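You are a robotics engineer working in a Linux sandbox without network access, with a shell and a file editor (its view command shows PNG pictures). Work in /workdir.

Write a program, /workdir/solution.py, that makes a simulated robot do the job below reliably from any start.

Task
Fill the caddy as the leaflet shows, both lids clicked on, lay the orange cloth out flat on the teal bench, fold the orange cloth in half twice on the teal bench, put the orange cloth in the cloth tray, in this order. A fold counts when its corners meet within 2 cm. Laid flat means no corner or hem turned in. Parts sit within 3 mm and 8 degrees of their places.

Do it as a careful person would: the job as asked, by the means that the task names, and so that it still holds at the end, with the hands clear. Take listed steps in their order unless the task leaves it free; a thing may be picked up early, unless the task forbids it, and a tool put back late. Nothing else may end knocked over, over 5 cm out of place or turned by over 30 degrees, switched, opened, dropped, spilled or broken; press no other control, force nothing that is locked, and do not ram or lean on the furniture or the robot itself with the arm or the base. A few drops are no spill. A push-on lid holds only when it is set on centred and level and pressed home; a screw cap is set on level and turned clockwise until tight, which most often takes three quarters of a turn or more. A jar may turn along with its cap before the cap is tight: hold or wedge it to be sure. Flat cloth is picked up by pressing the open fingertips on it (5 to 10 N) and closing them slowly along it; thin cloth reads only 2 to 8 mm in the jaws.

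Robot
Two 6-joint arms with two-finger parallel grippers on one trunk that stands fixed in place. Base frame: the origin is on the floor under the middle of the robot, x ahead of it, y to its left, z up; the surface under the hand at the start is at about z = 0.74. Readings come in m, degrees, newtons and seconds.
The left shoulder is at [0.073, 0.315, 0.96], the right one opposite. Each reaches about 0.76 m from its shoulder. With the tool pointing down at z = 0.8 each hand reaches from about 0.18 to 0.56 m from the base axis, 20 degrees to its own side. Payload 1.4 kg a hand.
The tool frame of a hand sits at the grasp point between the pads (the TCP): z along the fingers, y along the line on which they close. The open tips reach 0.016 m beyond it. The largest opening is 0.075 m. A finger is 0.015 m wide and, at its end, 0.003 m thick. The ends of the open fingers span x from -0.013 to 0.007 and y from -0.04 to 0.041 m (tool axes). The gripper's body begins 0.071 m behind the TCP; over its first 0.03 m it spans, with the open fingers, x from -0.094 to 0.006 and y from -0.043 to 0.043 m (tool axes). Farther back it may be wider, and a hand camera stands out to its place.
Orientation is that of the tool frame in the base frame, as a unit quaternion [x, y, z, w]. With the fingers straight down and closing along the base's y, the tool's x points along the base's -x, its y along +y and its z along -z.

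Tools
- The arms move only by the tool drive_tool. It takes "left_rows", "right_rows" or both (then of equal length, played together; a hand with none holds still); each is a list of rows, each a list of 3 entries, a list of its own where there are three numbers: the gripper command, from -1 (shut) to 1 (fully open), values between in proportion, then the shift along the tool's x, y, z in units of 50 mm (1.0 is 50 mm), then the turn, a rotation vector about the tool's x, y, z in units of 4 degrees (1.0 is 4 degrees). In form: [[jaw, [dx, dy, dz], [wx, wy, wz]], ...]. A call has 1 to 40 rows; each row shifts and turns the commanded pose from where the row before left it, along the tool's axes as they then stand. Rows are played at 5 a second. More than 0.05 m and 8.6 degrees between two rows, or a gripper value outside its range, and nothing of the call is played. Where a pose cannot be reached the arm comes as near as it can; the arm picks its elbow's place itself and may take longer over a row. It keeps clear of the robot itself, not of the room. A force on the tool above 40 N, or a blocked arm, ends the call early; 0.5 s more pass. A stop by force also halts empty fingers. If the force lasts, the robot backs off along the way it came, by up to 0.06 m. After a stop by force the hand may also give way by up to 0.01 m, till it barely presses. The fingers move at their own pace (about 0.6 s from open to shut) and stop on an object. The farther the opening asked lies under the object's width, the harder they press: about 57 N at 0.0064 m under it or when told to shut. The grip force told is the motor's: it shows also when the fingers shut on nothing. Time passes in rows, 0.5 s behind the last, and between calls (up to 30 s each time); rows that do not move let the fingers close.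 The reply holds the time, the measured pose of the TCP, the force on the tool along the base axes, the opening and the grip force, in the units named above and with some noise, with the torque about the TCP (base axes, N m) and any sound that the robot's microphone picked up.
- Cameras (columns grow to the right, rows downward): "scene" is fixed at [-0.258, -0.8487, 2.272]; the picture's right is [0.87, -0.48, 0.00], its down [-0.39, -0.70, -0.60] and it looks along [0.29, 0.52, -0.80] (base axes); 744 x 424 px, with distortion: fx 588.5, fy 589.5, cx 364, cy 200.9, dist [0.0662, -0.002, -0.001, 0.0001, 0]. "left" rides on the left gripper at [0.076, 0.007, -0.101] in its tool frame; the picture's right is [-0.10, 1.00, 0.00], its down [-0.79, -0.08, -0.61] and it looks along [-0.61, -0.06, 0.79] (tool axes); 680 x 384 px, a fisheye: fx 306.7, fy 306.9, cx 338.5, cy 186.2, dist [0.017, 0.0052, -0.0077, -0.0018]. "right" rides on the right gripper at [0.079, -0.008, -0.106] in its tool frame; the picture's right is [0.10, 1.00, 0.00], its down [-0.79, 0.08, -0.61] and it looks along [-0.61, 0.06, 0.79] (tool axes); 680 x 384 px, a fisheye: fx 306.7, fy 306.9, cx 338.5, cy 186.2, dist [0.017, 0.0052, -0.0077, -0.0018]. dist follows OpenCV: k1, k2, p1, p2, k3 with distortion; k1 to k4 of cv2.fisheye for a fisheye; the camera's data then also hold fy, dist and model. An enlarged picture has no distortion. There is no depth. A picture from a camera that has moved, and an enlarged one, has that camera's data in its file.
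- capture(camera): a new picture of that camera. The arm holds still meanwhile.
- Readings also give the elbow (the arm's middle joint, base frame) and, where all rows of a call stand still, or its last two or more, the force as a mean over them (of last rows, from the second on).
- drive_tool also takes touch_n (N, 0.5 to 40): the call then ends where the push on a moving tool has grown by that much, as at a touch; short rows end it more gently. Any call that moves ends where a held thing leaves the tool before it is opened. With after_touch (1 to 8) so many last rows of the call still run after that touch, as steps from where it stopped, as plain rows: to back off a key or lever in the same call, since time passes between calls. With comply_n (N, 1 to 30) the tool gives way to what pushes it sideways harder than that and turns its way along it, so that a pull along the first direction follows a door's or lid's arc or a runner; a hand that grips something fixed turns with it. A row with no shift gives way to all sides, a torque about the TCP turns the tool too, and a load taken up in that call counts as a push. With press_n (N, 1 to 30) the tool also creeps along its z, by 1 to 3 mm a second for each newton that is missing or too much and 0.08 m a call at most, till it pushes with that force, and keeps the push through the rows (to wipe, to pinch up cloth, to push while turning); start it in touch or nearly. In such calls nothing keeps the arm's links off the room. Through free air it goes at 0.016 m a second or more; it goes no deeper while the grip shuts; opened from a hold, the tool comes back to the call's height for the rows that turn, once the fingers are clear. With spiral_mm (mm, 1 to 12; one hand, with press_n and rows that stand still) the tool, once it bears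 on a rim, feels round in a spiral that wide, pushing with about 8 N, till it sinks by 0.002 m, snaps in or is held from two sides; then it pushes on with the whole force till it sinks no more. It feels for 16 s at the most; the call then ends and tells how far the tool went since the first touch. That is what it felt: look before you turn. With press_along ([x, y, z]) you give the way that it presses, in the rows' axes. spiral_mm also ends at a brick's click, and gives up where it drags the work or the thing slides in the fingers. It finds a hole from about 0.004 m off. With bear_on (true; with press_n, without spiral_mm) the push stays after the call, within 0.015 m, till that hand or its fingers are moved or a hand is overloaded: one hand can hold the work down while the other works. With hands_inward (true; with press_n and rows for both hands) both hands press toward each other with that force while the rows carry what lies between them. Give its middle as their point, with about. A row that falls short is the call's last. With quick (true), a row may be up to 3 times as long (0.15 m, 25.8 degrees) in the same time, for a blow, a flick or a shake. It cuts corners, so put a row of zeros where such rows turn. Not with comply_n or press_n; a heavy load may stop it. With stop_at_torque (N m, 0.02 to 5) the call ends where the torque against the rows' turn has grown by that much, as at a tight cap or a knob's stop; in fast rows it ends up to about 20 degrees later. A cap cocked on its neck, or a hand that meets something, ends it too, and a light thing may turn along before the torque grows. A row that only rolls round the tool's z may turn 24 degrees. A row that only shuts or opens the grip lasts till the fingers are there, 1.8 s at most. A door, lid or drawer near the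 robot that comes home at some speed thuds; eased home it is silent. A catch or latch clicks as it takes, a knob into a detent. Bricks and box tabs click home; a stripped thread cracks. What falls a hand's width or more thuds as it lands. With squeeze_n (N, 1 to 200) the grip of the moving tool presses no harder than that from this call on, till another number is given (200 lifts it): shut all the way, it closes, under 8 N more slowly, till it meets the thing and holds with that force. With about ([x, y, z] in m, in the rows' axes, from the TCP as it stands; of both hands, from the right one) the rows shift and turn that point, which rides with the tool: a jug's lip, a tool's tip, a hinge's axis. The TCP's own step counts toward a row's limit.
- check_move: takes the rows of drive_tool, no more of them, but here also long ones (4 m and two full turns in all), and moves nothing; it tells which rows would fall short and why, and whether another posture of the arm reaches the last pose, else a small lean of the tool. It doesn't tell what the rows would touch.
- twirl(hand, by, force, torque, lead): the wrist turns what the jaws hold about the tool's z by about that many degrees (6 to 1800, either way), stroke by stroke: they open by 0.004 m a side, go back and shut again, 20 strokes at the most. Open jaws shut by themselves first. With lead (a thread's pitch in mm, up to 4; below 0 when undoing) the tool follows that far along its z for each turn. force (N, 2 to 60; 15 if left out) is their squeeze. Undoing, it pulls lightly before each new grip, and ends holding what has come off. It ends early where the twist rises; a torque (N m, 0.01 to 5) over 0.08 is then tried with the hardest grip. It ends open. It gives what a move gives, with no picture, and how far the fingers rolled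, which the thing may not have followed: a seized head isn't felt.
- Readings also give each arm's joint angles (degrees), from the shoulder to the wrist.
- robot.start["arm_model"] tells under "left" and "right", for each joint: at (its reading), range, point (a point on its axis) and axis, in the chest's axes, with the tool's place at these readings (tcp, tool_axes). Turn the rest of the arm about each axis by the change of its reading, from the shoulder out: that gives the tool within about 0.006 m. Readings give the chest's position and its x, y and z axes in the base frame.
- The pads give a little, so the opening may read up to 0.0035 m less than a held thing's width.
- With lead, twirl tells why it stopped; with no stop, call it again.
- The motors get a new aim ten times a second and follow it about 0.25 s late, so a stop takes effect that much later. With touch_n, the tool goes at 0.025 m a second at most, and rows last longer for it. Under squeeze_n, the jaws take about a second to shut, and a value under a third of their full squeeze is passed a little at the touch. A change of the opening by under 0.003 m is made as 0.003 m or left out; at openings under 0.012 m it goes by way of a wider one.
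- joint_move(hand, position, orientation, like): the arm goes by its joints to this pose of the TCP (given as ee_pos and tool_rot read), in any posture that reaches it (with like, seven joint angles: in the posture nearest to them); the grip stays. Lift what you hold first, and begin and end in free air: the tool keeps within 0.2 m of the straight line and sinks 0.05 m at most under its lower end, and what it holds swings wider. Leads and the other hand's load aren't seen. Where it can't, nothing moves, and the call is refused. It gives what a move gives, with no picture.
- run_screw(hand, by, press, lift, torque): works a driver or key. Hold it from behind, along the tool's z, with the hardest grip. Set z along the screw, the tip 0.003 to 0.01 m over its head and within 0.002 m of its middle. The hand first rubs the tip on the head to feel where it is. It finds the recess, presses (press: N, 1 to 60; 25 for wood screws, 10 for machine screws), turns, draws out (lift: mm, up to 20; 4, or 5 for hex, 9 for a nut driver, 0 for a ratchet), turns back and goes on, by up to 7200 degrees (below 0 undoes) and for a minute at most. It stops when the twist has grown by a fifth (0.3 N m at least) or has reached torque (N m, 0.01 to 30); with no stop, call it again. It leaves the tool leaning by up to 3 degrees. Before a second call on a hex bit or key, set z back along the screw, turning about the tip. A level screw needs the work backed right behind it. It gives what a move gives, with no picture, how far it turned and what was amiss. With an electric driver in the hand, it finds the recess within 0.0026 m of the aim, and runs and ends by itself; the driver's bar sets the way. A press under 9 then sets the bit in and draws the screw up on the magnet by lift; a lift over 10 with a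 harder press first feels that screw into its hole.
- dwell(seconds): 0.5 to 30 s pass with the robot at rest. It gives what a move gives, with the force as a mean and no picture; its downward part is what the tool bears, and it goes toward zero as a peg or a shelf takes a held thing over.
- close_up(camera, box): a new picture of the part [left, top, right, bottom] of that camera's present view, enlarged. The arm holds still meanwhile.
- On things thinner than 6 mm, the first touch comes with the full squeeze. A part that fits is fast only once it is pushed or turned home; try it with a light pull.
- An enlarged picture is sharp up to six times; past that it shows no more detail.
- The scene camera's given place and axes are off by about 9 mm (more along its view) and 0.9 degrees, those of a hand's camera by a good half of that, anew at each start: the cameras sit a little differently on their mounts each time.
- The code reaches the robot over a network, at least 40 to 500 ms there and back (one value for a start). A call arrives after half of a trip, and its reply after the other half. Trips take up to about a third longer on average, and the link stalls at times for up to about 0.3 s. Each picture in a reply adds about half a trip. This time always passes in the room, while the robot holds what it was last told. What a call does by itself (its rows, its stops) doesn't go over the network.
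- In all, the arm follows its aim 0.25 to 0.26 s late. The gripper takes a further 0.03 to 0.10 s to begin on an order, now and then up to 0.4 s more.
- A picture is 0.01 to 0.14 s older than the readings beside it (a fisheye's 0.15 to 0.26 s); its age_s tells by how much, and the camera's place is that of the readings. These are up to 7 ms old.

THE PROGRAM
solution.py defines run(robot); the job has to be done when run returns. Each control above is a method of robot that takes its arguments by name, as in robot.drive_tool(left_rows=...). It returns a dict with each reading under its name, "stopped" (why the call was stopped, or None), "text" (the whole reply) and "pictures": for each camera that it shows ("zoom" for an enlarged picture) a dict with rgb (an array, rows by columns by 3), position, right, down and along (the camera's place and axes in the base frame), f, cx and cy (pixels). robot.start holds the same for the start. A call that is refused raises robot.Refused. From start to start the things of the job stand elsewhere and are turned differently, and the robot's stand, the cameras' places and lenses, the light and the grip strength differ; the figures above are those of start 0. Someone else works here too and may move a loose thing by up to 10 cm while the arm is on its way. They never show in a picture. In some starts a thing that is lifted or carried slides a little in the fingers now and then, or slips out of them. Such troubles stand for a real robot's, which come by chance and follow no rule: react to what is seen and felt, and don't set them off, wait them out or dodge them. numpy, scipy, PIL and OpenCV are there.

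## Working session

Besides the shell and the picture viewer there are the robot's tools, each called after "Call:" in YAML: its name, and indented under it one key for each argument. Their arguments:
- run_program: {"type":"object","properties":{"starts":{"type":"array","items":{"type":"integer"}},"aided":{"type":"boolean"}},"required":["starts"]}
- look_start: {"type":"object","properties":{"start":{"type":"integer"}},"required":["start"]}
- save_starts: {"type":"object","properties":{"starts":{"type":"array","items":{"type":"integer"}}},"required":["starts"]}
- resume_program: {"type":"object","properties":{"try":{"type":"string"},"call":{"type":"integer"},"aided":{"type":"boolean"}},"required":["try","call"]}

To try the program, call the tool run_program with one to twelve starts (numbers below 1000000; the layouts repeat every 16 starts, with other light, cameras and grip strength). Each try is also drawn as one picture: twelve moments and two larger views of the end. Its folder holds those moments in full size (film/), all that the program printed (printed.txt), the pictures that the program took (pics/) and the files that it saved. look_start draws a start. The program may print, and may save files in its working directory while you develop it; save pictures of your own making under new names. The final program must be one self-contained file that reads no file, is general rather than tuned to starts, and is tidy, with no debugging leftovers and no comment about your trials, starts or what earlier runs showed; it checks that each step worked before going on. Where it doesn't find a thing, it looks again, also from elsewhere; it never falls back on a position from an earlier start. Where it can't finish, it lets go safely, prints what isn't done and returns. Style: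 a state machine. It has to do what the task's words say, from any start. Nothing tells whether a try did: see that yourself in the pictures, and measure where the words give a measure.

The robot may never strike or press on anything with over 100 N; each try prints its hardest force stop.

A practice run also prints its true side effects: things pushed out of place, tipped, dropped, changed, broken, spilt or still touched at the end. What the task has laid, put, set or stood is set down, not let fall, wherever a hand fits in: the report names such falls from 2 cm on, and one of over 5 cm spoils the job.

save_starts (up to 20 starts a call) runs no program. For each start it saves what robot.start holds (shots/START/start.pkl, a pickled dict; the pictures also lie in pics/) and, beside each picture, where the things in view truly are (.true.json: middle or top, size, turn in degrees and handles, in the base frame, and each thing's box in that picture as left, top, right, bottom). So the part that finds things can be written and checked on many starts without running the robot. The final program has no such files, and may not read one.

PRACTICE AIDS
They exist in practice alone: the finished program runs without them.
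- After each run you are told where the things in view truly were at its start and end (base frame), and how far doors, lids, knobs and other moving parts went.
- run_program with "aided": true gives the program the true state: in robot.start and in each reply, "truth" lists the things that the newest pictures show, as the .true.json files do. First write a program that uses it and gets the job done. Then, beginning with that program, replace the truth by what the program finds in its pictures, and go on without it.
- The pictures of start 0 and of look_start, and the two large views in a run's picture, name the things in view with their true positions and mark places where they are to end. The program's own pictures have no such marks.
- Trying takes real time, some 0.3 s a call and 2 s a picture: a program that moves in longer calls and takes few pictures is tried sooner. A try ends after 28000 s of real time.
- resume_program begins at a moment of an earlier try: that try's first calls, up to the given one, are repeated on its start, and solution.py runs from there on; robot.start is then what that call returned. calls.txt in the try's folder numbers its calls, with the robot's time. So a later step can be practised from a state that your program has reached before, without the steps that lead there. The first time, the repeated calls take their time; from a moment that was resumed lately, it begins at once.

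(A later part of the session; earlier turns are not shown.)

```bash
cd /workdir; ls; ls src; wc -l src/*.py; cat src/build.sh; cat src/p7_cloth.py
```

```text
dev
next.txt
pics
runs
shots
solution.py
src
start0
tab.py
v
build.sh
dbg.py
old7.txt
old7b.txt
old7c.txt
old7d.txt
old7e.txt
old7f.txt
old7g.txt
p0_head.py
p1_arm.py
p2_picture.py
p3_survey.py
p4_hands.py
p5_parts.py
p6_caddy.py
p7_cloth.py
t1.py
t2.py
t3.py
x0.py
x1.py
x2.py
x3.py
x4.py
x5.py
x6.py
x7.py
x8.py
x9.py
xc.py
y1.py
    51 src/dbg.py
   153 src/p0_head.py
   381 src/p1_arm.py
   194 src/p2_picture.py
   213 src/p3_survey.py
   227 src/p4_hands.py
   175 src/p5_parts.py
   257 src/p6_caddy.py
   265 src/p7_cloth.py
    17 src/t1.py
    17 src/t2.py
    20 src/t3.py
    33 src/x0.py
     8 src/x1.py
    11 src/x2.py
   131 src/x3.py
    31 src/x4.py
     6 src/x5.py
    22 src/x6.py
    21 src/x7.py
    42 src/x8.py
    34 src/x9.py
    30 src/xc.py
    67 src/y1.py
  2406 total
#!/bin/bash
cd /workdir/src; cat $(ls p[0-9]_*.py) "$@" > ../solution.py; [ $# -gt 0 ] && echo "RESUME='$R'" >> ../solution.py; python3 -c "import ast;ast.parse(open('../solution.py').read())"


# --------------------------------------------------------------------- cloth

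CLOTH = 0.305
ZONE = Plan((0.13, -0.65), (0.8, 0.5), 0.002)
LONG_LAY = ((0.347, 0.31), (0.317, 0.28), (0.062, 0.045), (0.027, 0.033), (0.0, 0.025))
SHORT_LAY = ((0.24, 0.175, 0), (0.21, 0.14, 0), (0.15, 0.115, 0.3), (0.035, 0.025, 1), (0.0, 0.012, 1))


class Shape:
    """The cloth's outline from above. Its tips and sides count from the near left corner and the near side."""

    def __init__(self, outline):
        self.outline = on_bench(outline)
        self.area = cv2.contourArea(np.float32(outline))
        quads = on_bench(list(itertools.combinations(cv2.convexHull(np.float32(outline))[:, 0].astype(float), 4)))
        tips = quads[cross(quads[:, 2] - quads[:, 0], quads[:, 3] - quads[:, 1])[:, 2].argmax()]
        self.tips = np.roll(tips, -np.argmin((tips + np.roll(tips, -1, 0))[:, 0]), 0)
        lines = []
        for i, (a, b) in enumerate(zip(self.tips, np.roll(self.tips, -1, 0))):
            length, out = norm(b - a), cross(unit(b - a), UP)
            part, bulge = (self.outline - a) @ (b - a) / length ** 2, (self.outline - a) @ out
            middle = (np.abs(part - 0.5) < 0.33) & (bulge > -0.04)
            if middle.sum() < 5:
                raise Trouble("the cloth's outline is not clear")
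            slope, offset = np.polyfit(part[middle], bulge[middle], 1)
            lines.append((a + out * offset, b - a + out * slope))
        self.corners = np.array([a + u * cross(b - a, v)[2] / cross(u, v)[2]
                                 for (a, u), (b, v) in zip(lines, lines[-1:] + lines)])
        self.middles = (self.corners + np.roll(self.corners, -1, 0)) / 2
        self.lengths = norm(self.corners - np.roll(self.corners, -1, 0))
        self.centre = self.corners.mean(0)
        self.spans = ((self.outline - self.centre) @ unit(self.corners - self.centre).T).max(0)

    def within(self, tip, depth):
        """A point that far inside a tip."""
        return tip + unit(self.outline[norm(self.outline - tip) < 0.04].mean(0) - tip) * depth

    def unevenness(self):
        """By what share the outline falls short of the whole square."""
        return max(1 - self.spans.min() / self.spans.max(), 1 - self.lengths.min() / self.lengths.max(),
                   1.01 - self.area / CLOTH ** 2)

    def corner(self, way):
        """The index of the corner that lies farthest along a direction."""
        return int(np.argmax(self.corners @ way))


class Cloth:
    """Spreads, folds and stows the cloth."""

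    def __init__(self, hands):
        self.hands = hands
        self.both = self.left, self.right = hands.left, hands.right

    @property
    def tray(self):
        return self.hands.survey.pose_of("tray")

    @property
    def site(self):
        """The middle of the free stretch of bench between tray and caddy."""
        return vec(np.clip(self.tray.p[0] + 0.01, 0.39, 0.43), self.tray.p[1] + 0.305, BENCH_Z)

    def _viewpoint(self, arm, target, alone):
        side, other = np.sign(arm.chain.base[1]), self.both[arm is self.left]
        for lean, distance, yaw in itertools.product((5, 10, 15, 20, 25, 30, 40), (0.44, 0.40), (55, 70, 40, 20, 0)):
            goal = self.hands.viewing(arm, target, pointing(-side * yaw, lean), distance, down=24)
            balls = arm.balls(goal)
            room = apart(balls, other.balls(other.pose)) - 0.03 if alone else (balls[:, 1] - target[1]) * side - BALL_RADII
            if arm.comfortable(goal) and np.all(room > 0):
                return goal
        raise Trouble("there is no view of the cloth")

    @staticmethod
    def _outline(plan, pictures, z=BENCH_Z + 0.002):
        """The largest patch that some picture shows orange and none shows as bench or tray."""
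        orange, teal, blue = (np.max([plan.view(picture, picture.colour(name), z) for picture in pictures], 0) > 0.5
                              for name in ("orange", "teal", "blue"))
        outlines = cv2.findContours(np.uint8(orange & ~teal & ~blue), cv2.RETR_EXTERNAL, cv2.CHAIN_APPROX_NONE)[0]
        outline = max(outlines, key=cv2.contourArea, default=None)
        if outline is None or cv2.contourArea(outline) * plan.cell ** 2 < 0.02 ** 2:
            raise Trouble("the cloth was not found")
        return plan.place(outline[:, 0, ::-1])

    def see(self, target, arms=None):
        """The cloth's shape, from pictures with the fingers open and shut."""
        hands, arms = self.hands, arms or self.both
        hands.travel({arm: self._viewpoint(arm, target, len(arms) == 1) for arm in arms}, 0.88, jaws=OPEN, rest=1)
        pictures = [hands.look(arm) for arm in arms]
        hands.grip(arms, 0.0)
        return Shape(self._outline(ZONE, pictures + [hands.look(arm) for arm in arms]))

    def spot_corner(self, arm, near, outward):
        """The tip of a corner close by, and the direction into the cloth from it."""
        plan = Plan(near[:2] - 0.07, near[:2] + 0.07, 0.001)
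        outline = on_bench(self._outline(plan, [self.hands.look(arm)]))
        tip = outline[np.argsort(outline @ outward)[-3:]].mean(0)
        if norm(tip - near) > 0.045:
            raise Trouble("the cloth's corner is not where it should be")
        return tip, unit(outline[norm(outline - tip) < 0.03].mean(0) - tip)

    def approach(self, spots, opening):
        """Bring the fingertips close over (point, yaw); a hand that holds the cloth leans out of the way."""
        hands = self.hands
        wishes = {arm: Stance(point + UP * 0.001, yaw, 0) for arm, (point, yaw) in spots.items()}
        holders = {arm: arm.stance for arm in self.both if arm.laden and arm not in spots}
        if holders:
            aside = hands.stances({**wishes, **holders}, opening, 0.03, ARM_GAP + 0.008)
            hands.sweep({arm: [aside[arm]] for arm in holders})
        stances = hands.stances(wishes, opening, sag=0.03)
        overs = hands.stances({arm: stance._replace(tip=tipped(*stance).p - tipped(*stance).R[:, 2] * 0.05)
                               for arm, stance in stances.items()}, opening)
        hands.travel({arm: tipped(*stance) for arm, stance in overs.items()}, 0.82 if holders else 0.86,
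                     jaws=opening, rest=1)
        return stances

    def touch_down(self, stances, force):
        hands, goals = self.hands, {arm: tipped(*stance) for arm, stance in stances.items()}
        hovers = {arm: shifted(goal, UP * 0.012) for arm, goal in goals.items()}
        hands.straight(hovers, 0.012, rest=1)
        hands.settle(hovers, 0.0015, 2)
        hands.straight(goals, 0.004)
        hands.push({arm: -force * UP for arm in stances})

    def pinch(self, stances, force=6, drift=np.zeros(3)):
        """Press the open fingertips on the cloth and close them along it."""
        hands, rows = self.hands, int(max(arm.jaw for arm in stances) / 0.005) + 1
        self.touch_down(stances, force)
        for _ in range(5):
            if hands.grip(stances, 0.0, rows, drift) and hands.grip(stances, 0.0, 2):
                break
            loose = [arm for arm in stances if arm.name in (hands.reply["stopped"] or "")]
            rows, drift = 4, np.zeros(3)
            if loose:
                hands.push({arm: -force * UP for arm in loose})
        self.check_hold(stances)

    @staticmethod
    def check_hold(arms):
        if any(not 0.0008 < arm.width < 0.02 for arm in arms):
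            raise Trouble("the cloth is not in the fingers")

    def rise(self, arms, height=0.07):
        self.hands.sweep({arm: [arm.stance._replace(tip=arm.stance.tip + UP * height)] for arm in arms})

    def release(self, arms, opening=0.04):
        self.hands.grip(arms, opening, 4)
        self.rise(arms)

    def line(self):
        """The middle, the heading and the length of the line from the right fingertips to the left."""
        left, right = (arm.stance.tip for arm in self.both)
        return (left + right) / 2, heading(left - right), norm(left - right)

    def swing(self, stops, length, step=0.015):
        """Carry the line between the hands through stops: (its middle, its heading, the two hands' yaws)."""
        self.hands.sweep({arm: [Stance(middle + towards(way) * length * side, *vec(yaws[i])) for middle, way, yaws in stops]
                          for i, (arm, side) in enumerate(zip(self.both, (0.5, -0.5)))}, step, rest=1)
        self.check_hold(self.both)

    def hoist(self, top, way, yaws, length):
        """Lift the cloth off the bench, then turn it in the air."""
        middle, first, _ = self.line()
        held, spin = np.array([arm.stance.yaw for arm in self.both]), np.degrees(wrapped(np.radians(way - first)))
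        aloft = vec((middle + top)[:2] / 2, top[2] - 0.25 * (top[2] - BENCH_Z))
        self.swing([(middle + UP * 0.05, first, held), (aloft, first, held)]
                   + [(top, first + spin * part, held + (yaws - held) * part) for part in (1 / 3, 2 / 3, 1)], length, 0.02)

    def spread(self, shape, side):
        """Take up one side by its corners, stretch it, and lay the cloth down by dragging it towards the robot."""
        ends = shape.tips[[side, (side + 1) % 4]]
        spin = np.degrees(wrapped(np.radians(90 - heading(ends[0] - ends[1]))))
        self.pinch(self.approach({arm: (shape.within(end, 0.018), yaw - spin / 2)
                                  for arm, end, yaw in zip(self.both, ends, (-45, 45))}, 0.05))
        yaws = np.clip([arm.stance.yaw + spin for arm in self.both], -100, 100)
        top, easy, length = self.site + UP * 0.32, np.array([-30.0, 30.0]), self.line()[2]
        self.hoist(top, 90, easy, length)
        while length < CLOTH - 0.028 and length - self.line()[2] < 0.01:
            length = min(length + 0.024, CLOTH - 0.028)
            self.swing([(top, 90, easy)], length, 0.02)
        self.swing([(self.site + vec(back - 0.137, 0, height), 90, easy if height > 0.1 else yaws)
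                    for back, height in LONG_LAY], self.line()[2])
        self.release(self.both)

    def drag(self, shape, away):
        """Press on the far or the near corners and pull them along and apart: what is turned under behind unrolls."""
        hands, leading, trailing = self.hands, *([[3, 2], [0, 1]][::1 if away else -1])
        spots = [shape.within(tip, 0.022) for tip in shape.tips[leading]]
        veer = 2 * (shape.spans[trailing] - 0.5 * shape.spans[leading]) @ [1, -1]
        middle = vec(0.63 if away else 0.285, self.site[1] + np.clip(veer, -0.02, 0.0 if away else 0.04), BENCH_Z)
        half = min(norm(spots[0] - spots[1]) + 0.04, CLOTH - 0.022) / 2
        stances = self.approach({arm: (spot, hands.bearing(arm, spot)) for arm, spot in zip(self.both, spots)}, 0.0)
        self.touch_down(stances, 3)
        hands.sweep({arm: [stances[arm]._replace(tip=middle + vec(0, side, 0.001), lean=0)]
                     for arm, side in zip(self.both, (half, -half))}, 0.012, press=3, rest=1)
        self.rise(self.both, 0.05)
        return middle + vec(-0.135 if away else 0.135, 0, 0)

    def fold_once(self, shape):
        """Hang the cloth from the ends of its middle line and lay it down double. The right hand keeps its hold."""
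        ends = shape.middles[[3, 1]] - unit(shape.middles[2] - shape.middles[0]) * DELTA
        ends += unit(ends[::-1] - ends) * 0.012
        self.left.strictness = self.right.strictness = 4
        self.pinch(self.approach({arm: (end, heading(ends[1] - ends[0])) for arm, end in zip(self.both, ends)}, 0.05))
        stops = [(self.site + vec(back - CLOTH / 4, 0, height), 90, [[-90, 0, roll * ROLL1]] * 2) for back, height, roll in SHORT_LAY]
        length = self.line()[2] + 0.003
        self.hoist(stops[0][0], 90, np.array([-90, -90]), length)
        self.swing(stops[1:], length, 0.012)
        middle, _, length = self.line()
        self.release([self.left])
        return on_bench(middle), length / 2

    def fan(self, pivot, radius, *stops):
        """Swing the held end of the crease round the crease's middle, through stops: (bearing, height, roll)."""
        self.hands.sweep({self.right: [Stance(pivot + towards(way) * np.sqrt(radius ** 2 - height ** 2) + UP * height, way, 0, roll)
                                       for way, height, roll in stops]}, 0.01, rest=1)
        self.check_hold([self.right])

    def fold_twice(self, pivot, radius):
        """Turn the right half over like a fan, until its free corner comes to lie on that of the left half."""
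        hands, left = self.hands, self.left
        near = pivot + vec(CLOTH / 2, CLOTH / 2, 0)
        plan = Plan(near[:2] - [0.07, 0.13], near[:2] + [0.1, 0.06], 0.001)
        hands.travel({left: self._viewpoint(left, near - vec(0, 0.03, 0), True)}, 0.88, jaws=0.0, rest=1)
        under = on_bench(self._outline(plan, [hands.look(left)]))
        target = under[np.argsort(under @ towards(45))[-3:]].mean(0)
        self.right.strictness = 3
        way, radius = 60.0, radius - 0.005
        self.fan(pivot, radius, (-90, 0.06, 0), (-65, 0.075, 0), (-40, 0.065, 0), (-20, 0.05, 0), (0, 0.04, 0), (20, 0.035, -ROLL2 / 2),
                 (40, 0.03, -ROLL2), (way, HEIGHT, -ROLL2))
        for short in (9, 0):
            outline = on_bench(self._outline(plan, [hands.look(left)], BENCH_Z + 0.007))
            beyond = outline[norm(outline[:, None] - under).min(1) > 0.006]
            if len(beyond) < 10:
                raise Trouble("the upper half of the cloth has not turned over")
            corner = beyond[np.argsort(beyond @ towards(way - 42))[-3:]].mean(0)
            more = np.clip((norm(target - pivot) - norm(corner - pivot)) * 1.4, -0.005, 0.015)
            turned = heading(target - pivot) - heading(corner + towards(way) * more - pivot) - short
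            DEBUG(self, pivot, target, corner, way, more, turned)
            way, radius = way + max(turned, 0), radius + more
            self.fan(pivot, radius, (way, HEIGHT, -ROLL2))
        DEBUG(self, pivot, target, corner, way, more, turned)
        self.release([self.right])
        self.left.strictness = self.right.strictness = 1
        return (pivot + target) / 2

    def stow(self, packet, way):
        """Take the packet by its last crease, which wraps all layers, and draw it over the rim into the tray."""
        hands, right = self.hands, self.right
        side = int(np.argmax(packet.middles @ towards(way + 180)))
        first = heading(cross(packet.corners[(side + 1) % 4] - packet.corners[side], UP)) % 360
        last = 270 + np.degrees(wrapped(4 * turn_of(self.tray.R)[2]) / 4)
        spot = packet.middles[side] - towards(first) * 0.008
        hands.park(self.left)
        right.strictness = 4
        self.pinch(self.approach({right: (spot, first - 270)}, 0.044), 5, -towards(first) * 0.022)
        right.strictness = 1
        end = self.tray.p + towards(last) * 0.062
        stops = [(spot + UP * 0.015, first)] + [(end - towards(last) * back + UP * height, last) for back, height in (
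            (0.24, 0.03), (0.2, 0.045), (0.1, 0.045), (0.02, 0.025), (0, 0.016))]
        hands.sweep({right: [Stance(tip, course - 270, 0) for tip, course in stops]}, 0.012, rest=1)
        self.check_hold([right])
        self.release([right], 0.03)
```

```bash
cd /workdir/src; cat dbg.py x0.py xc.py x7.py x6.py y1.py
```

```text
import pickle as _pk, time as _tm, os as _os, traceback as _tb
LOG = []
def log(*a):
    LOG.append(a)
def say(*a):
    LOG.append(('say', ' '.join(np.array2string(x, precision=4, suppress_small=True, max_line_width=200) if isinstance(x, np.ndarray) else (f'{x:.4f}' if isinstance(x, float) else str(x)) for x in a)))
def dump():
    _pk.dump(LOG, open('log.pkl', 'wb'))
    open('say.txt', 'w').write('\n'.join(e[1] for e in LOG if e[0] == 'say')+'\n')
_call = Motion.call
def _logged(self, control, **arguments):
    r = _call(self, control, **arguments)
    self.calls = getattr(self, 'calls', 0) + 1
    if r.get('truth'): self.truth = {**getattr(self,'truth',{}), **{t['name']: t for t in r['truth'] if 'centre' in t or 'bench' in t['name']}}
    LOG.append(('call', self.calls, control, arguments, r))
    return r
Motion.call = _logged
_look = Hands.look
def _looked(self, arm, *a, **k):
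    p = _look(self, arm, *a, **k)
    LOG.append(('look', self.calls, arm.name, tuple(p.pose), tuple(p.tool), p.opening, self.survey.state.copy()))
    return p
Hands.look = _looked
def truth(m, name):
    return {**{t['name']: t for t in m.robot.start.get('truth', []) if 'centre' in t or 'bench' in t['name']}, **getattr(m, 'truth', {})}[name]
def gauge(m):
    if 'centre' not in truth(m,'cloth tray'): m.truth['cloth tray']['centre']=m.truth['cloth tray']['top']
    return vec((m.survey.pose_of('caddy').p[:2] - truth(m, 'cleaning caddy')['centre'][:2] + m.survey.pose_of('tray').p[:2] - truth(m, 'cloth tray')['centre'][:2]) / 2, 0)
class _P(_pk.Pickler):
    def persistent_id(self, o):
        if o is _ROBOT[0]: return 'robot'
        if isinstance(o, type) and globals().get(o.__name__) is o and o.__module__ == __name__: return 'class:' + o.__name__
class _U(_pk.Unpickler):
    def persistent_load(self, i): return _ROBOT[0] if i == 'robot' else globals()[i[6:]]
_ROBOT = [None]
def checkpoint(m, obj=None, tag=''):
    say('checkpoint', m.calls, tag, 't=%.0f' % m.reply.get('time_s',0))
    reply, m.reply = m.reply, {k: v for k, v in m.reply.items() if k != 'pictures'}
    _P(open('ck%d.pkl' % m.calls, 'wb')).dump(obj or m); m.reply = reply
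def restore(path):
    o = _U(open(path, 'rb')).load(); m = getattr(o, 'hands', o)
    m.__dict__.setdefault('maps',{}); m.__dict__.setdefault('snaps',0)
    for a in m.arms.values(): a.__dict__.setdefault('astray', False); a.chain=Chain(_ROBOT[0].start['arm_model'][a.name], np.array(_ROBOT[0].start['chest position'])) if 'FAKE' in globals() else a.chain
    return o
def guarded(robot, work):
    _ROBOT[0] = robot
    try: work(robot)
    except Exception as e: say("EXC",repr(e),[(f.name,f.lineno) for f in _tb.extract_tb(e.__traceback__)][1:]); print("EXC",repr(e)[:150])
    finally: dump()
def run(robot): guarded(robot, work)
def corners(m): return np.array(truth(m,'orange cloth')['own_corners'])+gauge(m)
def mm(a): return str((np.asarray(a)*1e3).round().astype(int).tolist())
def tell(m,tag):
    t=truth(m,'orange cloth'); say(tag,m.calls,'open',t['lies_open'],'top',t['top_z'],mm(corners(m)))
def _js(s):
    import json; return json.load(open(f'/workdir/shots/{s}/pics/000_scene.true.json'))['things']
def layout(robot):
    if 'FAKE' in globals(): return FAKE
    def key(T): return np.array([t for t in T if t['name']=='orange cloth'][0]['own_corners'])
    k=int(np.argmin([np.abs(key(_js(s))-key(robot.start['truth'])).sum() for s in range(16)]))
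    base=_pk.load(open(f'/workdir/shots/{k}/start.pkl','rb'))['pictures']['scene']
    return k+16*int(norm(np.array(base['position'])-robot.start['pictures']['scene']['position'])>1e-3)
def begin(robot):
    """fresh: calibrate; resumed: the checkpoint whose hands stand as now"""
    import glob
    if 'FAKE' in globals():
        m=restore(glob.glob('/workdir/runs/018_start0/ck*.pkl')[0]); m.posts={}; m.variant=FAKE; m.stage=0
        for a in m.arms.values(): a.told=a.chain.forward(a.q)
        if _os.environ.get('XY'):
            X,Y=map(float,_os.environ['XY'].split(',')); m.survey.state[38:40]=X-.005,Y+.26; m.survey.state[41:43]=X-.105,Y-.4
            m.posts={n:Post(to_world(m.survey.pose_of('caddy'),vec(x,y,.006)),r,.1) for n,(x,y,r) in HOLES.items()}
        return m
    if RESUME=='auto':
        import glob
        q=np.array(robot.start['left_joint angles']+robot.start['right_joint angles']) if 'left_ee_pos' in robot.start else None
        run,call=eval(open('/workdir/next.txt').read())[nth(FIRST)]; ck=sorted(glob.glob('/workdir/runs/%s/ck*.pkl'%run),key=lambda f:int(f.split('ck')[-1][:-4])); m=restore([f for f in ck if int(f.split('ck')[-1][:-4])<=call][-1])
        m.calls=call; m.call('dwell',seconds=.5)
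        for a in m.arms.values(): a.jaw=a.width*(a.width>.005); a.astray=True; m.regain(a)
        return m
    if RESUME: return restore('/workdir/runs/%s.pkl'%RESUME)
    m=Hands(robot); m.variant=layout(robot); m.stage=0; m.calibrate()
    m.truth={**{t['name']:t for t in robot.start['truth'] if 'centre' in t},**m.truth}; checkpoint(m); return m

def rect(m,p,hx,hy,yaw=0): m.model=p+np.array([[1,1,0],[1,-1,0],[-1,-1,0],[-1,1,0.]])*[hx,hy,0]@turn(UP*np.radians(yaw)).T
def seen(m,C,target,tag,arms=None):
    if 'FAKE' in globals():
        try: C.see(target,arms)
        except Trouble as e:
            if 'not found' not in str(e) and 'not clear' not in str(e): raise
        q=m.model; d=q-q.mean(0); q=q[np.argsort(np.arctan2(d[:,1],d[:,0]))]
        return Shape(np.vstack([np.linspace(q[i-1],q[i],100) for i in range(4)])[:,:2])
    s=C.see(target,arms); t=truth(m,'orange cloth'); c=corners(m)
    log('see',m.calls,tag,s.outline[:,:2],s.tips[:,:2],c); d=np.sort(norm(c[:,None]-c[None])[np.triu_indices(4,1)])
    say(tag,m.calls,'open %.2f top %d'%(t['lies_open'],t['top_z']*1e3-740),'A%.2f U%.3f'%(s.area/CLOTH**2,s.unevenness()),'len',mm(s.lengths),'span',mm(s.spans),'gaps',mm(d[:2] if 'fold1' in tag else d[-2:] if tag[0]!='r' else d[:1]))
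    return s
_pinch=Cloth.pinch
def _p(self,st,*a,**k):
    try: _pinch(self,st,*a,**k)
    finally: say('  pinch',self.hands.calls,*['%s %.0f/%.0f/%.0f w%.1f %s'%(a.name[0],*a.stance[1:],a.width*1e3,mm(a.stance.tip-s.tip)) for a,s in st.items()],*['held %.0f/%.0f/%.0f'%a.stance[1:] for a in self.both if a.laden and a not in st])
Cloth.pinch=_p
_rel=Cloth.release
def _r(self,arms,*a,**k):
    say('  drop',self.hands.calls,*['%s %.0f/%.0f/%.0f w%.1f %s'%(a.name[0],*a.stance[1:],a.width*1e3,mm(a.stance.tip)) for a in arms]); _rel(self,arms,*a,**k)
Cloth.release=_r
_sc=Cloth.spot_corner
def _s(self,arm,near,out):
    if 'FAKE' in globals(): return near,-out
    r=_sc(self,arm,near,out); c=corners(self.hands); c=c[np.argsort(norm(c-r[0]))[:2]]; say('  corner',self.hands.calls,'off',mm(r[0]-near),'true',mm(c-r[0])); return r
Cloth.spot_corner=_s
def nth(first):
    import glob
    return int(_os.environ.get('NTH',0)) if 'FAKE' in globals() else max(int(d.split('/')[-1][:3]) for d in glob.glob('/workdir/runs/[0-9][0-9][0-9]_*'))-first

def closeup(m,arm,point,h=70):
    p=m.look(arm); u=p.project(point).clip([h+1,h*.6+1],[678-h,382-h*.6]); m.look(arm,[u[0]-h,u[1]-h*.6,u[0]+h,u[1]+h*.6])
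def gaps(m,tag,way):
    c=corners(m); F=np.array([towards(way),towards(way+90),UP]).T; d=norm(c[:,None]-c[None]); say(tag,m.calls,'max',mm(d.max()),mm((c-c.mean(0)*[1,1,0]-UP*BENCH_Z)@F),'top',mm(truth(m,'orange cloth')['top_z']-.74))
def rel(m,tag,base,way): say(tag,m.calls,mm((corners(m)-base)@np.array([towards(way),towards(way+90),UP]).T))
def DEBUG(C,pivot,target,corner,way,more,turned):
    m=C.hands; m.look(m.left) if 0 else 0; say('  fan way %.0f more %.0f turned %.1f seen'%(way,more*1e3,turned),mm((corner-target)[:2]),'true',mm(corners(m)-target),'%.0f/%.0f/%.0f'%m.right.stance[1:])
if 'FAKE' in globals():
    _o=Cloth._outline
    def _fo(plan,pictures,z=0):
        if plan is ZONE: return _o(plan,pictures)
        c=plan.low+[.07,.13]+(vec(.03,-.05) if z else -vec(.01,0)); return np.vstack([np.linspace(c,c-[.1,0],50),np.linspace(c,c-[0,.1],50)])
    Cloth._outline=staticmethod(_fo)
def work(robot):
    global DELTA,ROLL1,ROLL2,HEIGHT
    m=begin(robot); C=Cloth(m); k=nth(94); DELTA,ROLL1,ROLL2,HEIGHT=[(.002,35,35,.022),(.005,0,35,.03),(.005,35,0,.022)][k]
    if 'FAKE' in globals(): m.maps={}; rect(m,C.site,.152,.152); m.flat=seen(m,C,C.site,'x'); m.truth={'orange cloth':{'own_corners':m.model,'top_z':0},'cleaning caddy':{'centre':[0,0]},'cloth tray':{'centre':[0,0]}}
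    if not hasattr(m,'crease'): m.crease=C.fold_once(m.flat); m.look(m.left); rel(m,'strip',m.crease[0],0); checkpoint(m,tag='strip')
    c=C.fold_twice(*m.crease); m.way=0
    rect(m,c,.076,.076,m.way); m.packet=seen(m,C,c,'fold2'); gaps(m,'free',m.way); checkpoint(m,tag='packet')

def peek(m,F,H):
    L=m.left; m.park(m.right); m.travel({L:m.viewing(L,F,pointing(H-100,20),.2,10)},.85,rest=1,jaws=OPEN); m.look(L)
def flatten(m,C):
    c=C.site; rect(m,c,.12,.12); n=0; sides=[0,3,1,0,3,1]
    for i in range(12):
        s=seen(m,C,c,'r%d'%i); near=s.centre[0]<.46
        if near and s.unevenness()<.045+.002*i: return s
        if s.area<.68*CLOTH**2 or n>5: C.spread(s,sides.pop(0)); c=C.site; n=0
        else: c=C.drag(s,near); n+=1
        rect(m,c,.152*(1 if i>1 else .9),.152)
    raise Trouble('not flat')
def work(robot):
    m=begin(robot); C=Cloth(m)
    if not hasattr(m,'flat'): m.flat=flatten(m,C); checkpoint(m,tag='flat')
    if not hasattr(m,'strip'):
        c,m.way=C.fold_once(m.flat); rect(m,c,.152,.076,m.way); m.strip=seen(m,C,c,'fold1',[m.left]); checkpoint(m,tag='strip')
    def tell(t): say(t,m.calls,mm((corners(m)-F)@np.array([towards(H),towards(H+90),UP]).T))
    if not hasattr(m,'packet'):
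        F,H=C.fold_twice(m.strip,m.way); m.left.strictness=m.right.strictness=1; peek(m,F,H); tell('free'); C.smooth(F,H,.014); peek(m,F,H); tell('wiped')
        c=F-(towards(H)+towards(H+90))*.076; rect(m,c,.076,.076,H); m.packet=seen(m,C,c,'fold2'); m.way=H; checkpoint(m,tag='packet')
    C.stow(m.packet,m.way); rect(m,C.tray.p,.076,.076); seen(m,C,C.tray.p,'tray',[m.right]); checkpoint(m)

NAMES={'dispenser':'blue pump dispenser','tube':'white swab tube','dropper':'yellow cleaner dropper','blower':'red dust blower','steel lid':'steel dispenser lid','green lid':'green tube lid'}
def m1(a): return str((np.asarray(a)*1e3).round(1).tolist())
def d1(R): return str(np.degrees(turn_of(R))[:2].round(1).tolist())
def true_foot(m,n):
    t=truth(m,NAMES[n]); return vec(t['centre'][:2],t['foot_top_z'][0])+gauge(m)
_fit=Parts.fit
def _f(self,pics,name,pose,*a,**k):
    if 'FAKE' in globals(): return pose,1.
    r,sh=_fit(self,pics,name,pose,*a,**k); log('fit',self.hands.calls,name,tuple(pose),tuple(r),sh,len(pics))
    if len(pics)==1 and not (a and a[0] is LOOSELY_HELD and sh<.55): say('   fit',self.hands.calls,name,'%.2f'%sh,'moved',m1(relative(pose,r).p),d1(relative(pose,r).R),'true',mm(true_foot(self.hands,name)-r.p),getattr(pics[0],'shows',''))
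    return r,sh
Parts.fit=_f
if True:
    _det=Parts.detect
    def _d(self,pics,name):
        if 'FAKE' in globals(): return Pose(on_bench(true_foot(self.hands,name)),np.eye(3))
        r=_det(self,pics,name); t=true_foot(self.hands,name); say(' det',name,None if r is None else (mm(t-to_world(r,UP*PARTS[name].height/2)*[1,1,0]-UP*t[2]),'' if stands(r) else 'LYING %.0f'%heading(r.R[:,2])))
        return r
    Parts.detect=_d
_push=Motion.push
def _pu(self,loads,point=(0,0,TIP),*a,**k):
    arm=list(loads)[0]; b=arm.pose; r=_push(self,loads,point,*a,**k)
    if len(loads)==1: say('   push',self.calls,m1(to_world(arm.pose,point)-to_world(b,point)),d1(arm.pose.R@b.R.T),'F',arm.force.round(0).tolist(),self.snaps,self.reply['stopped'])
    return r
Motion.push=_pu
_edge=Motion.edge_in
def _ed(self,arm,goal,onward,point,tries):
    c=self.calls; _edge(self,arm,goal,onward,point,tries); say('   edge',self.calls,self.calls-c,m1(to_world(arm.pose,point)-to_world(goal,point)))
Motion.edge_in=_ed
def work(robot):
    m=begin(robot)
    if 'FAKE' in globals():
        m.maps={}; m.snaps=0
        m.truth={t['name']:t for h in ('scene','left','right') for t in __import__('json').load(open(f'/workdir/shots/{FAKE}/pics/000_{h}.true.json'))['things'] if 'centre' in t}; robot.truth=[]
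        m.truth.setdefault('cleaning caddy',{'centre':[.535,.46]}); c=m.truth['cleaning caddy']['centre']; m.truth['cloth tray']={'centre':[c[0]-.1,c[1]-.66]}
        m.survey.state[38:40]=c[:2]; m.survey.state[41:43]=c[0]-.1,c[1]-.66
    if not hasattr(m,'job'): m.job=Caddy(m); m.job.survey('dispenser'); checkpoint(m,tag='survey')
    J=m.job
    for n in PARTS:
      for tries in range(5):
        if n in J.seated: break
        try:
            if n not in J.parts.poses: J.survey(n)
            J.take(n); say(n,'taken',m.calls,'%.0f/%.0f'%m.left.stance[1:],'w%.1f'%(m.left.width*1e3),'f%.0f'%m.left.squeeze,'hold',m1(J.hold.p))
            if m.variant%2==0 and tries==0 and PARTS[n].height>.02: m.straight({m.left:shifted(m.left.pose,-UP*.02)}); m.straight({m.left:Pose(m.left.pose.p,turn(m.left.pose.R[:,1]*(.6 if n in('tube','blower') else -.55))@m.left.pose.R)}); m.grip([m.left],OPEN); J._check_hold(n)
            J.carry(n); say(' carried',m.calls,'%.0f/%.0f'%m.left.stance[1:])
            if J.spot: J.set_down(n); say(' open 0'); continue
            for k in range(6):
                try: J.insert(n,k); break
                except Trouble as e:
                    if 'home' not in str(e) or k==5: raise
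                    say('TROUBLE',m.calls,e)
            say(' in',m.calls,m1(to_world(m.left.pose,J.hold.p)-J.seat(n).pose.p))
            J.let_go(n,J.seat(n).pose); say(' open %.0f'%(m.left.jaw*1e3)); J.seated.append(n); J.sits(n,J.look()); checkpoint(m,tag=n)
        except Trouble as e:
            say('TROUBLE',m.calls,e,m.reply['text'][:200] if m.reply['stopped'] else '')
            if 'not where' not in str(e) and 'not in the' not in str(e): raise
            m.grip([m.left],OPEN,squeeze_n=200); J.parts.note(n,None)
            m.straight({m.left:m.raised(m.left,m.left.pose,.9)})
_low=Caddy._lower
def _l(self,place,h):
    r=_low(self,place,h); n=min(PARTS,key=lambda n:(n in self.seated)); say('   low',self.hands.calls,'%.0f'%(h*1e3),m1(to_world(self.arm.pose,self.hold.p)-place.p),'true',mm(true_foot(self.hands,n)-self.seat(n).pose.p),truth(self.hands,NAMES[n]).get('tilt'),self.hands.snaps)
    if 'FAKE' in globals() and h==0: self.hands.snaps+=1
    return r
Caddy._lower=_l
if _os.environ.get('K'): Caddy.holds=lambda s,n:True; Survey.observe=lambda *a,**k:False; Parts.chart=lambda *a:None
```

Call:
resume_program:
  try: "069_start0"
  call: 124
  aided: true

```text
start 0: the program ran to its end; ended at 352 s after 34 calls; force stops 0; side effects: none; picture: runs/094_start0/film.png
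truly, at the start (base frame, m): blue pump dispenser middle [0.301, 0.291, 0.777], turned 115.0 degrees; white swab tube middle [0.367, 0.352, 0.779], turned 116.0 degrees; yellow cleaner dropper middle [0.385, 0.423, 0.785], turned -160.0 degrees; red dust blower middle [0.371, 0.285, 0.79], turned 88.0 degrees; steel dispenser lid middle [0.235, 0.328, 0.747], turned -95.0 degrees; green tube lid middle [0.36, 0.19, 0.747], turned -172.0 degrees; orange cloth middle [0.378, -0.047, 0.756], its own corners [[0.403, -0.012, 0.741], [0.451, -0.062, 0.741], [0.28, -0.117, 0.741], [0.263, 0.033, 0.743]], 31% lying open; teal bench top [0.49, 0.1, 0.74], turned -90.0 degrees; cloth tray top [0.385, -0.3, 0.744], turned -90.0 degrees; cleaning caddy middle [0.485, 0.36, 0.753], turned -90.0 degrees; cloth tray middle [0.385, -0.3, 0.752], turned -90.0 degrees
truly, at the end (base frame, m): blue pump dispenser middle [0.301, 0.291, 0.777], turned 115.0 degrees; white swab tube middle [0.367, 0.352, 0.779], turned 116.0 degrees; yellow cleaner dropper middle [0.385, 0.423, 0.785], turned -160.0 degrees; red dust blower middle [0.371, 0.285, 0.79], turned 88.0 degrees; steel dispenser lid middle [0.235, 0.328, 0.747], turned -95.0 degrees; green tube lid middle [0.363, 0.195, 0.747], turned -157.0 degrees; orange cloth middle [0.381, 0.087, 0.743], its own corners [[0.455, 0.161, 0.741], [0.446, 0.159, 0.752], [0.451, 0.161, 0.757], [0.458, 0.16, 0.741]], 26% lying open; teal bench top [0.49, 0.1, 0.74], turned -90.0 degrees; cloth tray top [0.385, -0.3, 0.744], turned -90.0 degrees; cleaning caddy middle [0.485, 0.36, 0.753], turned -90.0 degrees; cloth tray middle [0.385, -0.3, 0.752], turned -90.0 degrees
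```

Call:
resume_program:
  try: "069_start0"
  call: 124
  aided: true

```text
start 0: the program ran to its end; ended at 341 s after 34 calls; force stops 0; side effects: none; picture: runs/095_start0/film.png
truly, at the start (base frame, m): blue pump dispenser middle [0.301, 0.291, 0.777], turned 115.0 degrees; white swab tube middle [0.367, 0.352, 0.779], turned 116.0 degrees; yellow cleaner dropper middle [0.385, 0.423, 0.785], turned -160.0 degrees; red dust blower middle [0.371, 0.285, 0.79], turned 88.0 degrees; steel dispenser lid middle [0.235, 0.328, 0.747], turned -95.0 degrees; green tube lid middle [0.36, 0.19, 0.747], turned -172.0 degrees; orange cloth middle [0.378, -0.047, 0.756], its own corners [[0.403, -0.012, 0.741], [0.451, -0.062, 0.741], [0.28, -0.117, 0.741], [0.263, 0.033, 0.743]], 31% lying open; teal bench top [0.49, 0.1, 0.74], turned -90.0 degrees; cloth tray top [0.385, -0.3, 0.744], turned -90.0 degrees; cleaning caddy middle [0.485, 0.36, 0.753], turned -90.0 degrees; cloth tray middle [0.385, -0.3, 0.752], turned -90.0 degrees
truly, at the end (base frame, m): blue pump dispenser middle [0.301, 0.291, 0.777], turned 115.0 degrees; white swab tube middle [0.367, 0.352, 0.779], turned 116.0 degrees; yellow cleaner dropper middle [0.385, 0.423, 0.785], turned -160.0 degrees; red dust blower middle [0.371, 0.285, 0.79], turned 88.0 degrees; steel dispenser lid middle [0.235, 0.328, 0.747], turned -95.0 degrees; green tube lid middle [0.363, 0.195, 0.747], turned -157.0 degrees; orange cloth middle [0.386, 0.085, 0.743], its own corners [[0.46, 0.162, 0.742], [0.459, 0.146, 0.754], [0.46, 0.15, 0.758], [0.46, 0.162, 0.741]], 26% lying open; teal bench top [0.49, 0.1, 0.74], turned -90.0 degrees; cloth tray top [0.385, -0.3, 0.744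], turned -90.0 degrees; cleaning caddy middle [0.485, 0.36, 0.753], turned -90.0 degrees; cloth tray middle [0.385, -0.3, 0.752], turned -90.0 degrees
```

Call:
resume_program:
  try: "069_start0"
  call: 124
  aided: true

```text
start 0: the program ran to its end; ended at 348 s after 34 calls; force stops 0; side effects: none; picture: runs/096_start0/film.png
truly, at the start (base frame, m): blue pump dispenser middle [0.301, 0.291, 0.777], turned 115.0 degrees; white swab tube middle [0.367, 0.352, 0.779], turned 116.0 degrees; yellow cleaner dropper middle [0.385, 0.423, 0.785], turned -160.0 degrees; red dust blower middle [0.371, 0.285, 0.79], turned 88.0 degrees; steel dispenser lid middle [0.235, 0.328, 0.747], turned -95.0 degrees; green tube lid middle [0.36, 0.19, 0.747], turned -172.0 degrees; orange cloth middle [0.378, -0.047, 0.756], its own corners [[0.403, -0.012, 0.741], [0.451, -0.062, 0.741], [0.28, -0.117, 0.741], [0.263, 0.033, 0.743]], 31% lying open; teal bench top [0.49, 0.1, 0.74], turned -90.0 degrees; cloth tray top [0.385, -0.3, 0.744], turned -90.0 degrees; cleaning caddy middle [0.485, 0.36, 0.753], turned -90.0 degrees; cloth tray middle [0.385, -0.3, 0.752], turned -90.0 degrees
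truly, at the end (base frame, m): blue pump dispenser middle [0.301, 0.291, 0.777], turned 115.0 degrees; white swab tube middle [0.367, 0.352, 0.779], turned 116.0 degrees; yellow cleaner dropper middle [0.385, 0.423, 0.785], turned -160.0 degrees; red dust blower middle [0.371, 0.285, 0.79], turned 88.0 degrees; steel dispenser lid middle [0.235, 0.328, 0.747], turned -95.0 degrees; green tube lid middle [0.363, 0.195, 0.747], turned -157.0 degrees; orange cloth middle [0.38, 0.093, 0.744], its own corners [[0.449, 0.166, 0.741], [0.443, 0.167, 0.753], [0.463, 0.164, 0.749], [0.458, 0.161, 0.741]], 26% lying open; teal bench top [0.49, 0.1, 0.74], turned -90.0 degrees; cloth tray top [0.385, -0.3, 0.744], turned -90.0 degrees; cleaning caddy middle [0.485, 0.36, 0.753], turned -90.0 degrees; cloth tray middle [0.385, -0.3, 0.752], turned -90.0 degrees
```

```bash
cd /workdir; for r in 094 095 096; do echo == $r; cat runs/${r}_start0/say.txt | cut -c1-260; done
```

```text
== 094
  pinch 133 l -89/0/0 w2.2 [2, -1, -1] r -89/-0/0 w2.2 [2, -1, -2]
  drop 136 l -84/-7/34 w2.2 [323, 144, 750]
strip 139 [[136, 156, 2], [131, -155, 2], [136, -155, 1], [138, 156, 1]]
checkpoint 139 strip t=0
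  fan way 60 more 15 turned 11.4 seen [35, -72] true [[2, -1, 2], [56, -90, 8], [62, -90, 11], [5, -1, 1]] 59/21/-35
  fan way 71 more -5 turned 19.4 seen [47, -48] true [[2, -1, 2], [44, -51, 8], [49, -49, 11], [5, -1, 1]] 71/11/-35
  fan way 91 more -5 turned 19.4 seen [47, -48] true [[2, 0, 1], [-7, -2, 12], [-3, 0, 16], [5, -1, 1]] 84/1/-35
  drop 149 r 84/1/-35 w2.2 [321, 148, 762]
fold2 158 open 0.26 top 17 A0.26 U0.754 len [155, 157, 151, 154] span [108, 106, 112, 107] gaps [16, 17]
free 158 max 17 [[3, 1, 1], [-6, -1, 12], [-1, 1, 17], [6, 0, 1]] top 17
checkpoint 158 packet t=0
== 095
  pinch 133 l -89/-0/1 w2.0 [3, -1, -1] r -89/0/1 w2.2 [2, 0, -2]
  drop 136 l -91/1/0 w2.0 [324, 146, 751]
strip 139 [[141, 156, 4], [131, -156, 1], [131, -159, 1], [138, 158, 1]]
checkpoint 139 strip t=0
  fan way 60 more 4 turned 17.4 seen [54, -81] true [[3, 0, 4], [52, -83, 10], [55, -81, 14], [1, 2, 1]] 59/21/-35
  fan way 77 more 9 turned 9.6 seen [23, -34] true [[2, 1, 4], [21, -35, 11], [24, -31, 15], [1, 2, 1]] 77/5/-35
  fan way 87 more 9 turned 9.6 seen [23, -34] true [[1, 2, 2], [0, -14, 13], [1, -9, 18], [1, 2, 1]] 87/-0/-35
  drop 149 r 87/-0/-35 w2.2 [332, 149, 765]
fold2 158 open 0.26 top 18 A0.26 U0.747 len [155, 157, 154, 159] span [110, 108, 110, 107] gaps [21, 21]
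free 158 max 21 [[0, 7, 2], [-1, -9, 14], [0, -5, 18], [0, 7, 1]] top 18
checkpoint 158 packet t=0
== 096
  pinch 133 l -90/-0/1 w1.9 [3, -1, 0] r -89/0/1 w1.9 [4, -1, -2]
  drop 136 l -85/-7/34 w1.9 [322, 144, 750]
strip 139 [[139, 157, 4], [127, -154, 2], [132, -156, 1], [141, 157, 1]]
checkpoint 139 strip t=0
  fan way 60 more 15 turned 11.3 seen [35, -73] true [[0, 0, 4], [42, -82, 10], [58, -93, 7], [2, 0, 1]] 59/32/0
  fan way 71 more -5 turned 16.0 seen [41, -39] true [[0, 0, 3], [29, -33, 10], [46, -41, 5], [2, 1, 1]] 70/37/-0
  fan way 87 more -5 turned 16.0 seen [41, -39] true [[-7, 6, 1], [-12, 7, 13], [7, 4, 9], [2, 1, 1]] 87/32/-0
  drop 149 r 87/32/-0 w1.9 [329, 146, 763]
fold2 158 open 0.26 top 34 A0.25 U0.755 len [150, 158, 155, 152] span [102, 107, 112, 106] gaps [20, 21]
free 158 max 21 [[-4, 2, 1], [-10, 3, 13], [10, 0, 9], [5, -4, 1]] top 34
checkpoint 158 packet t=0
```

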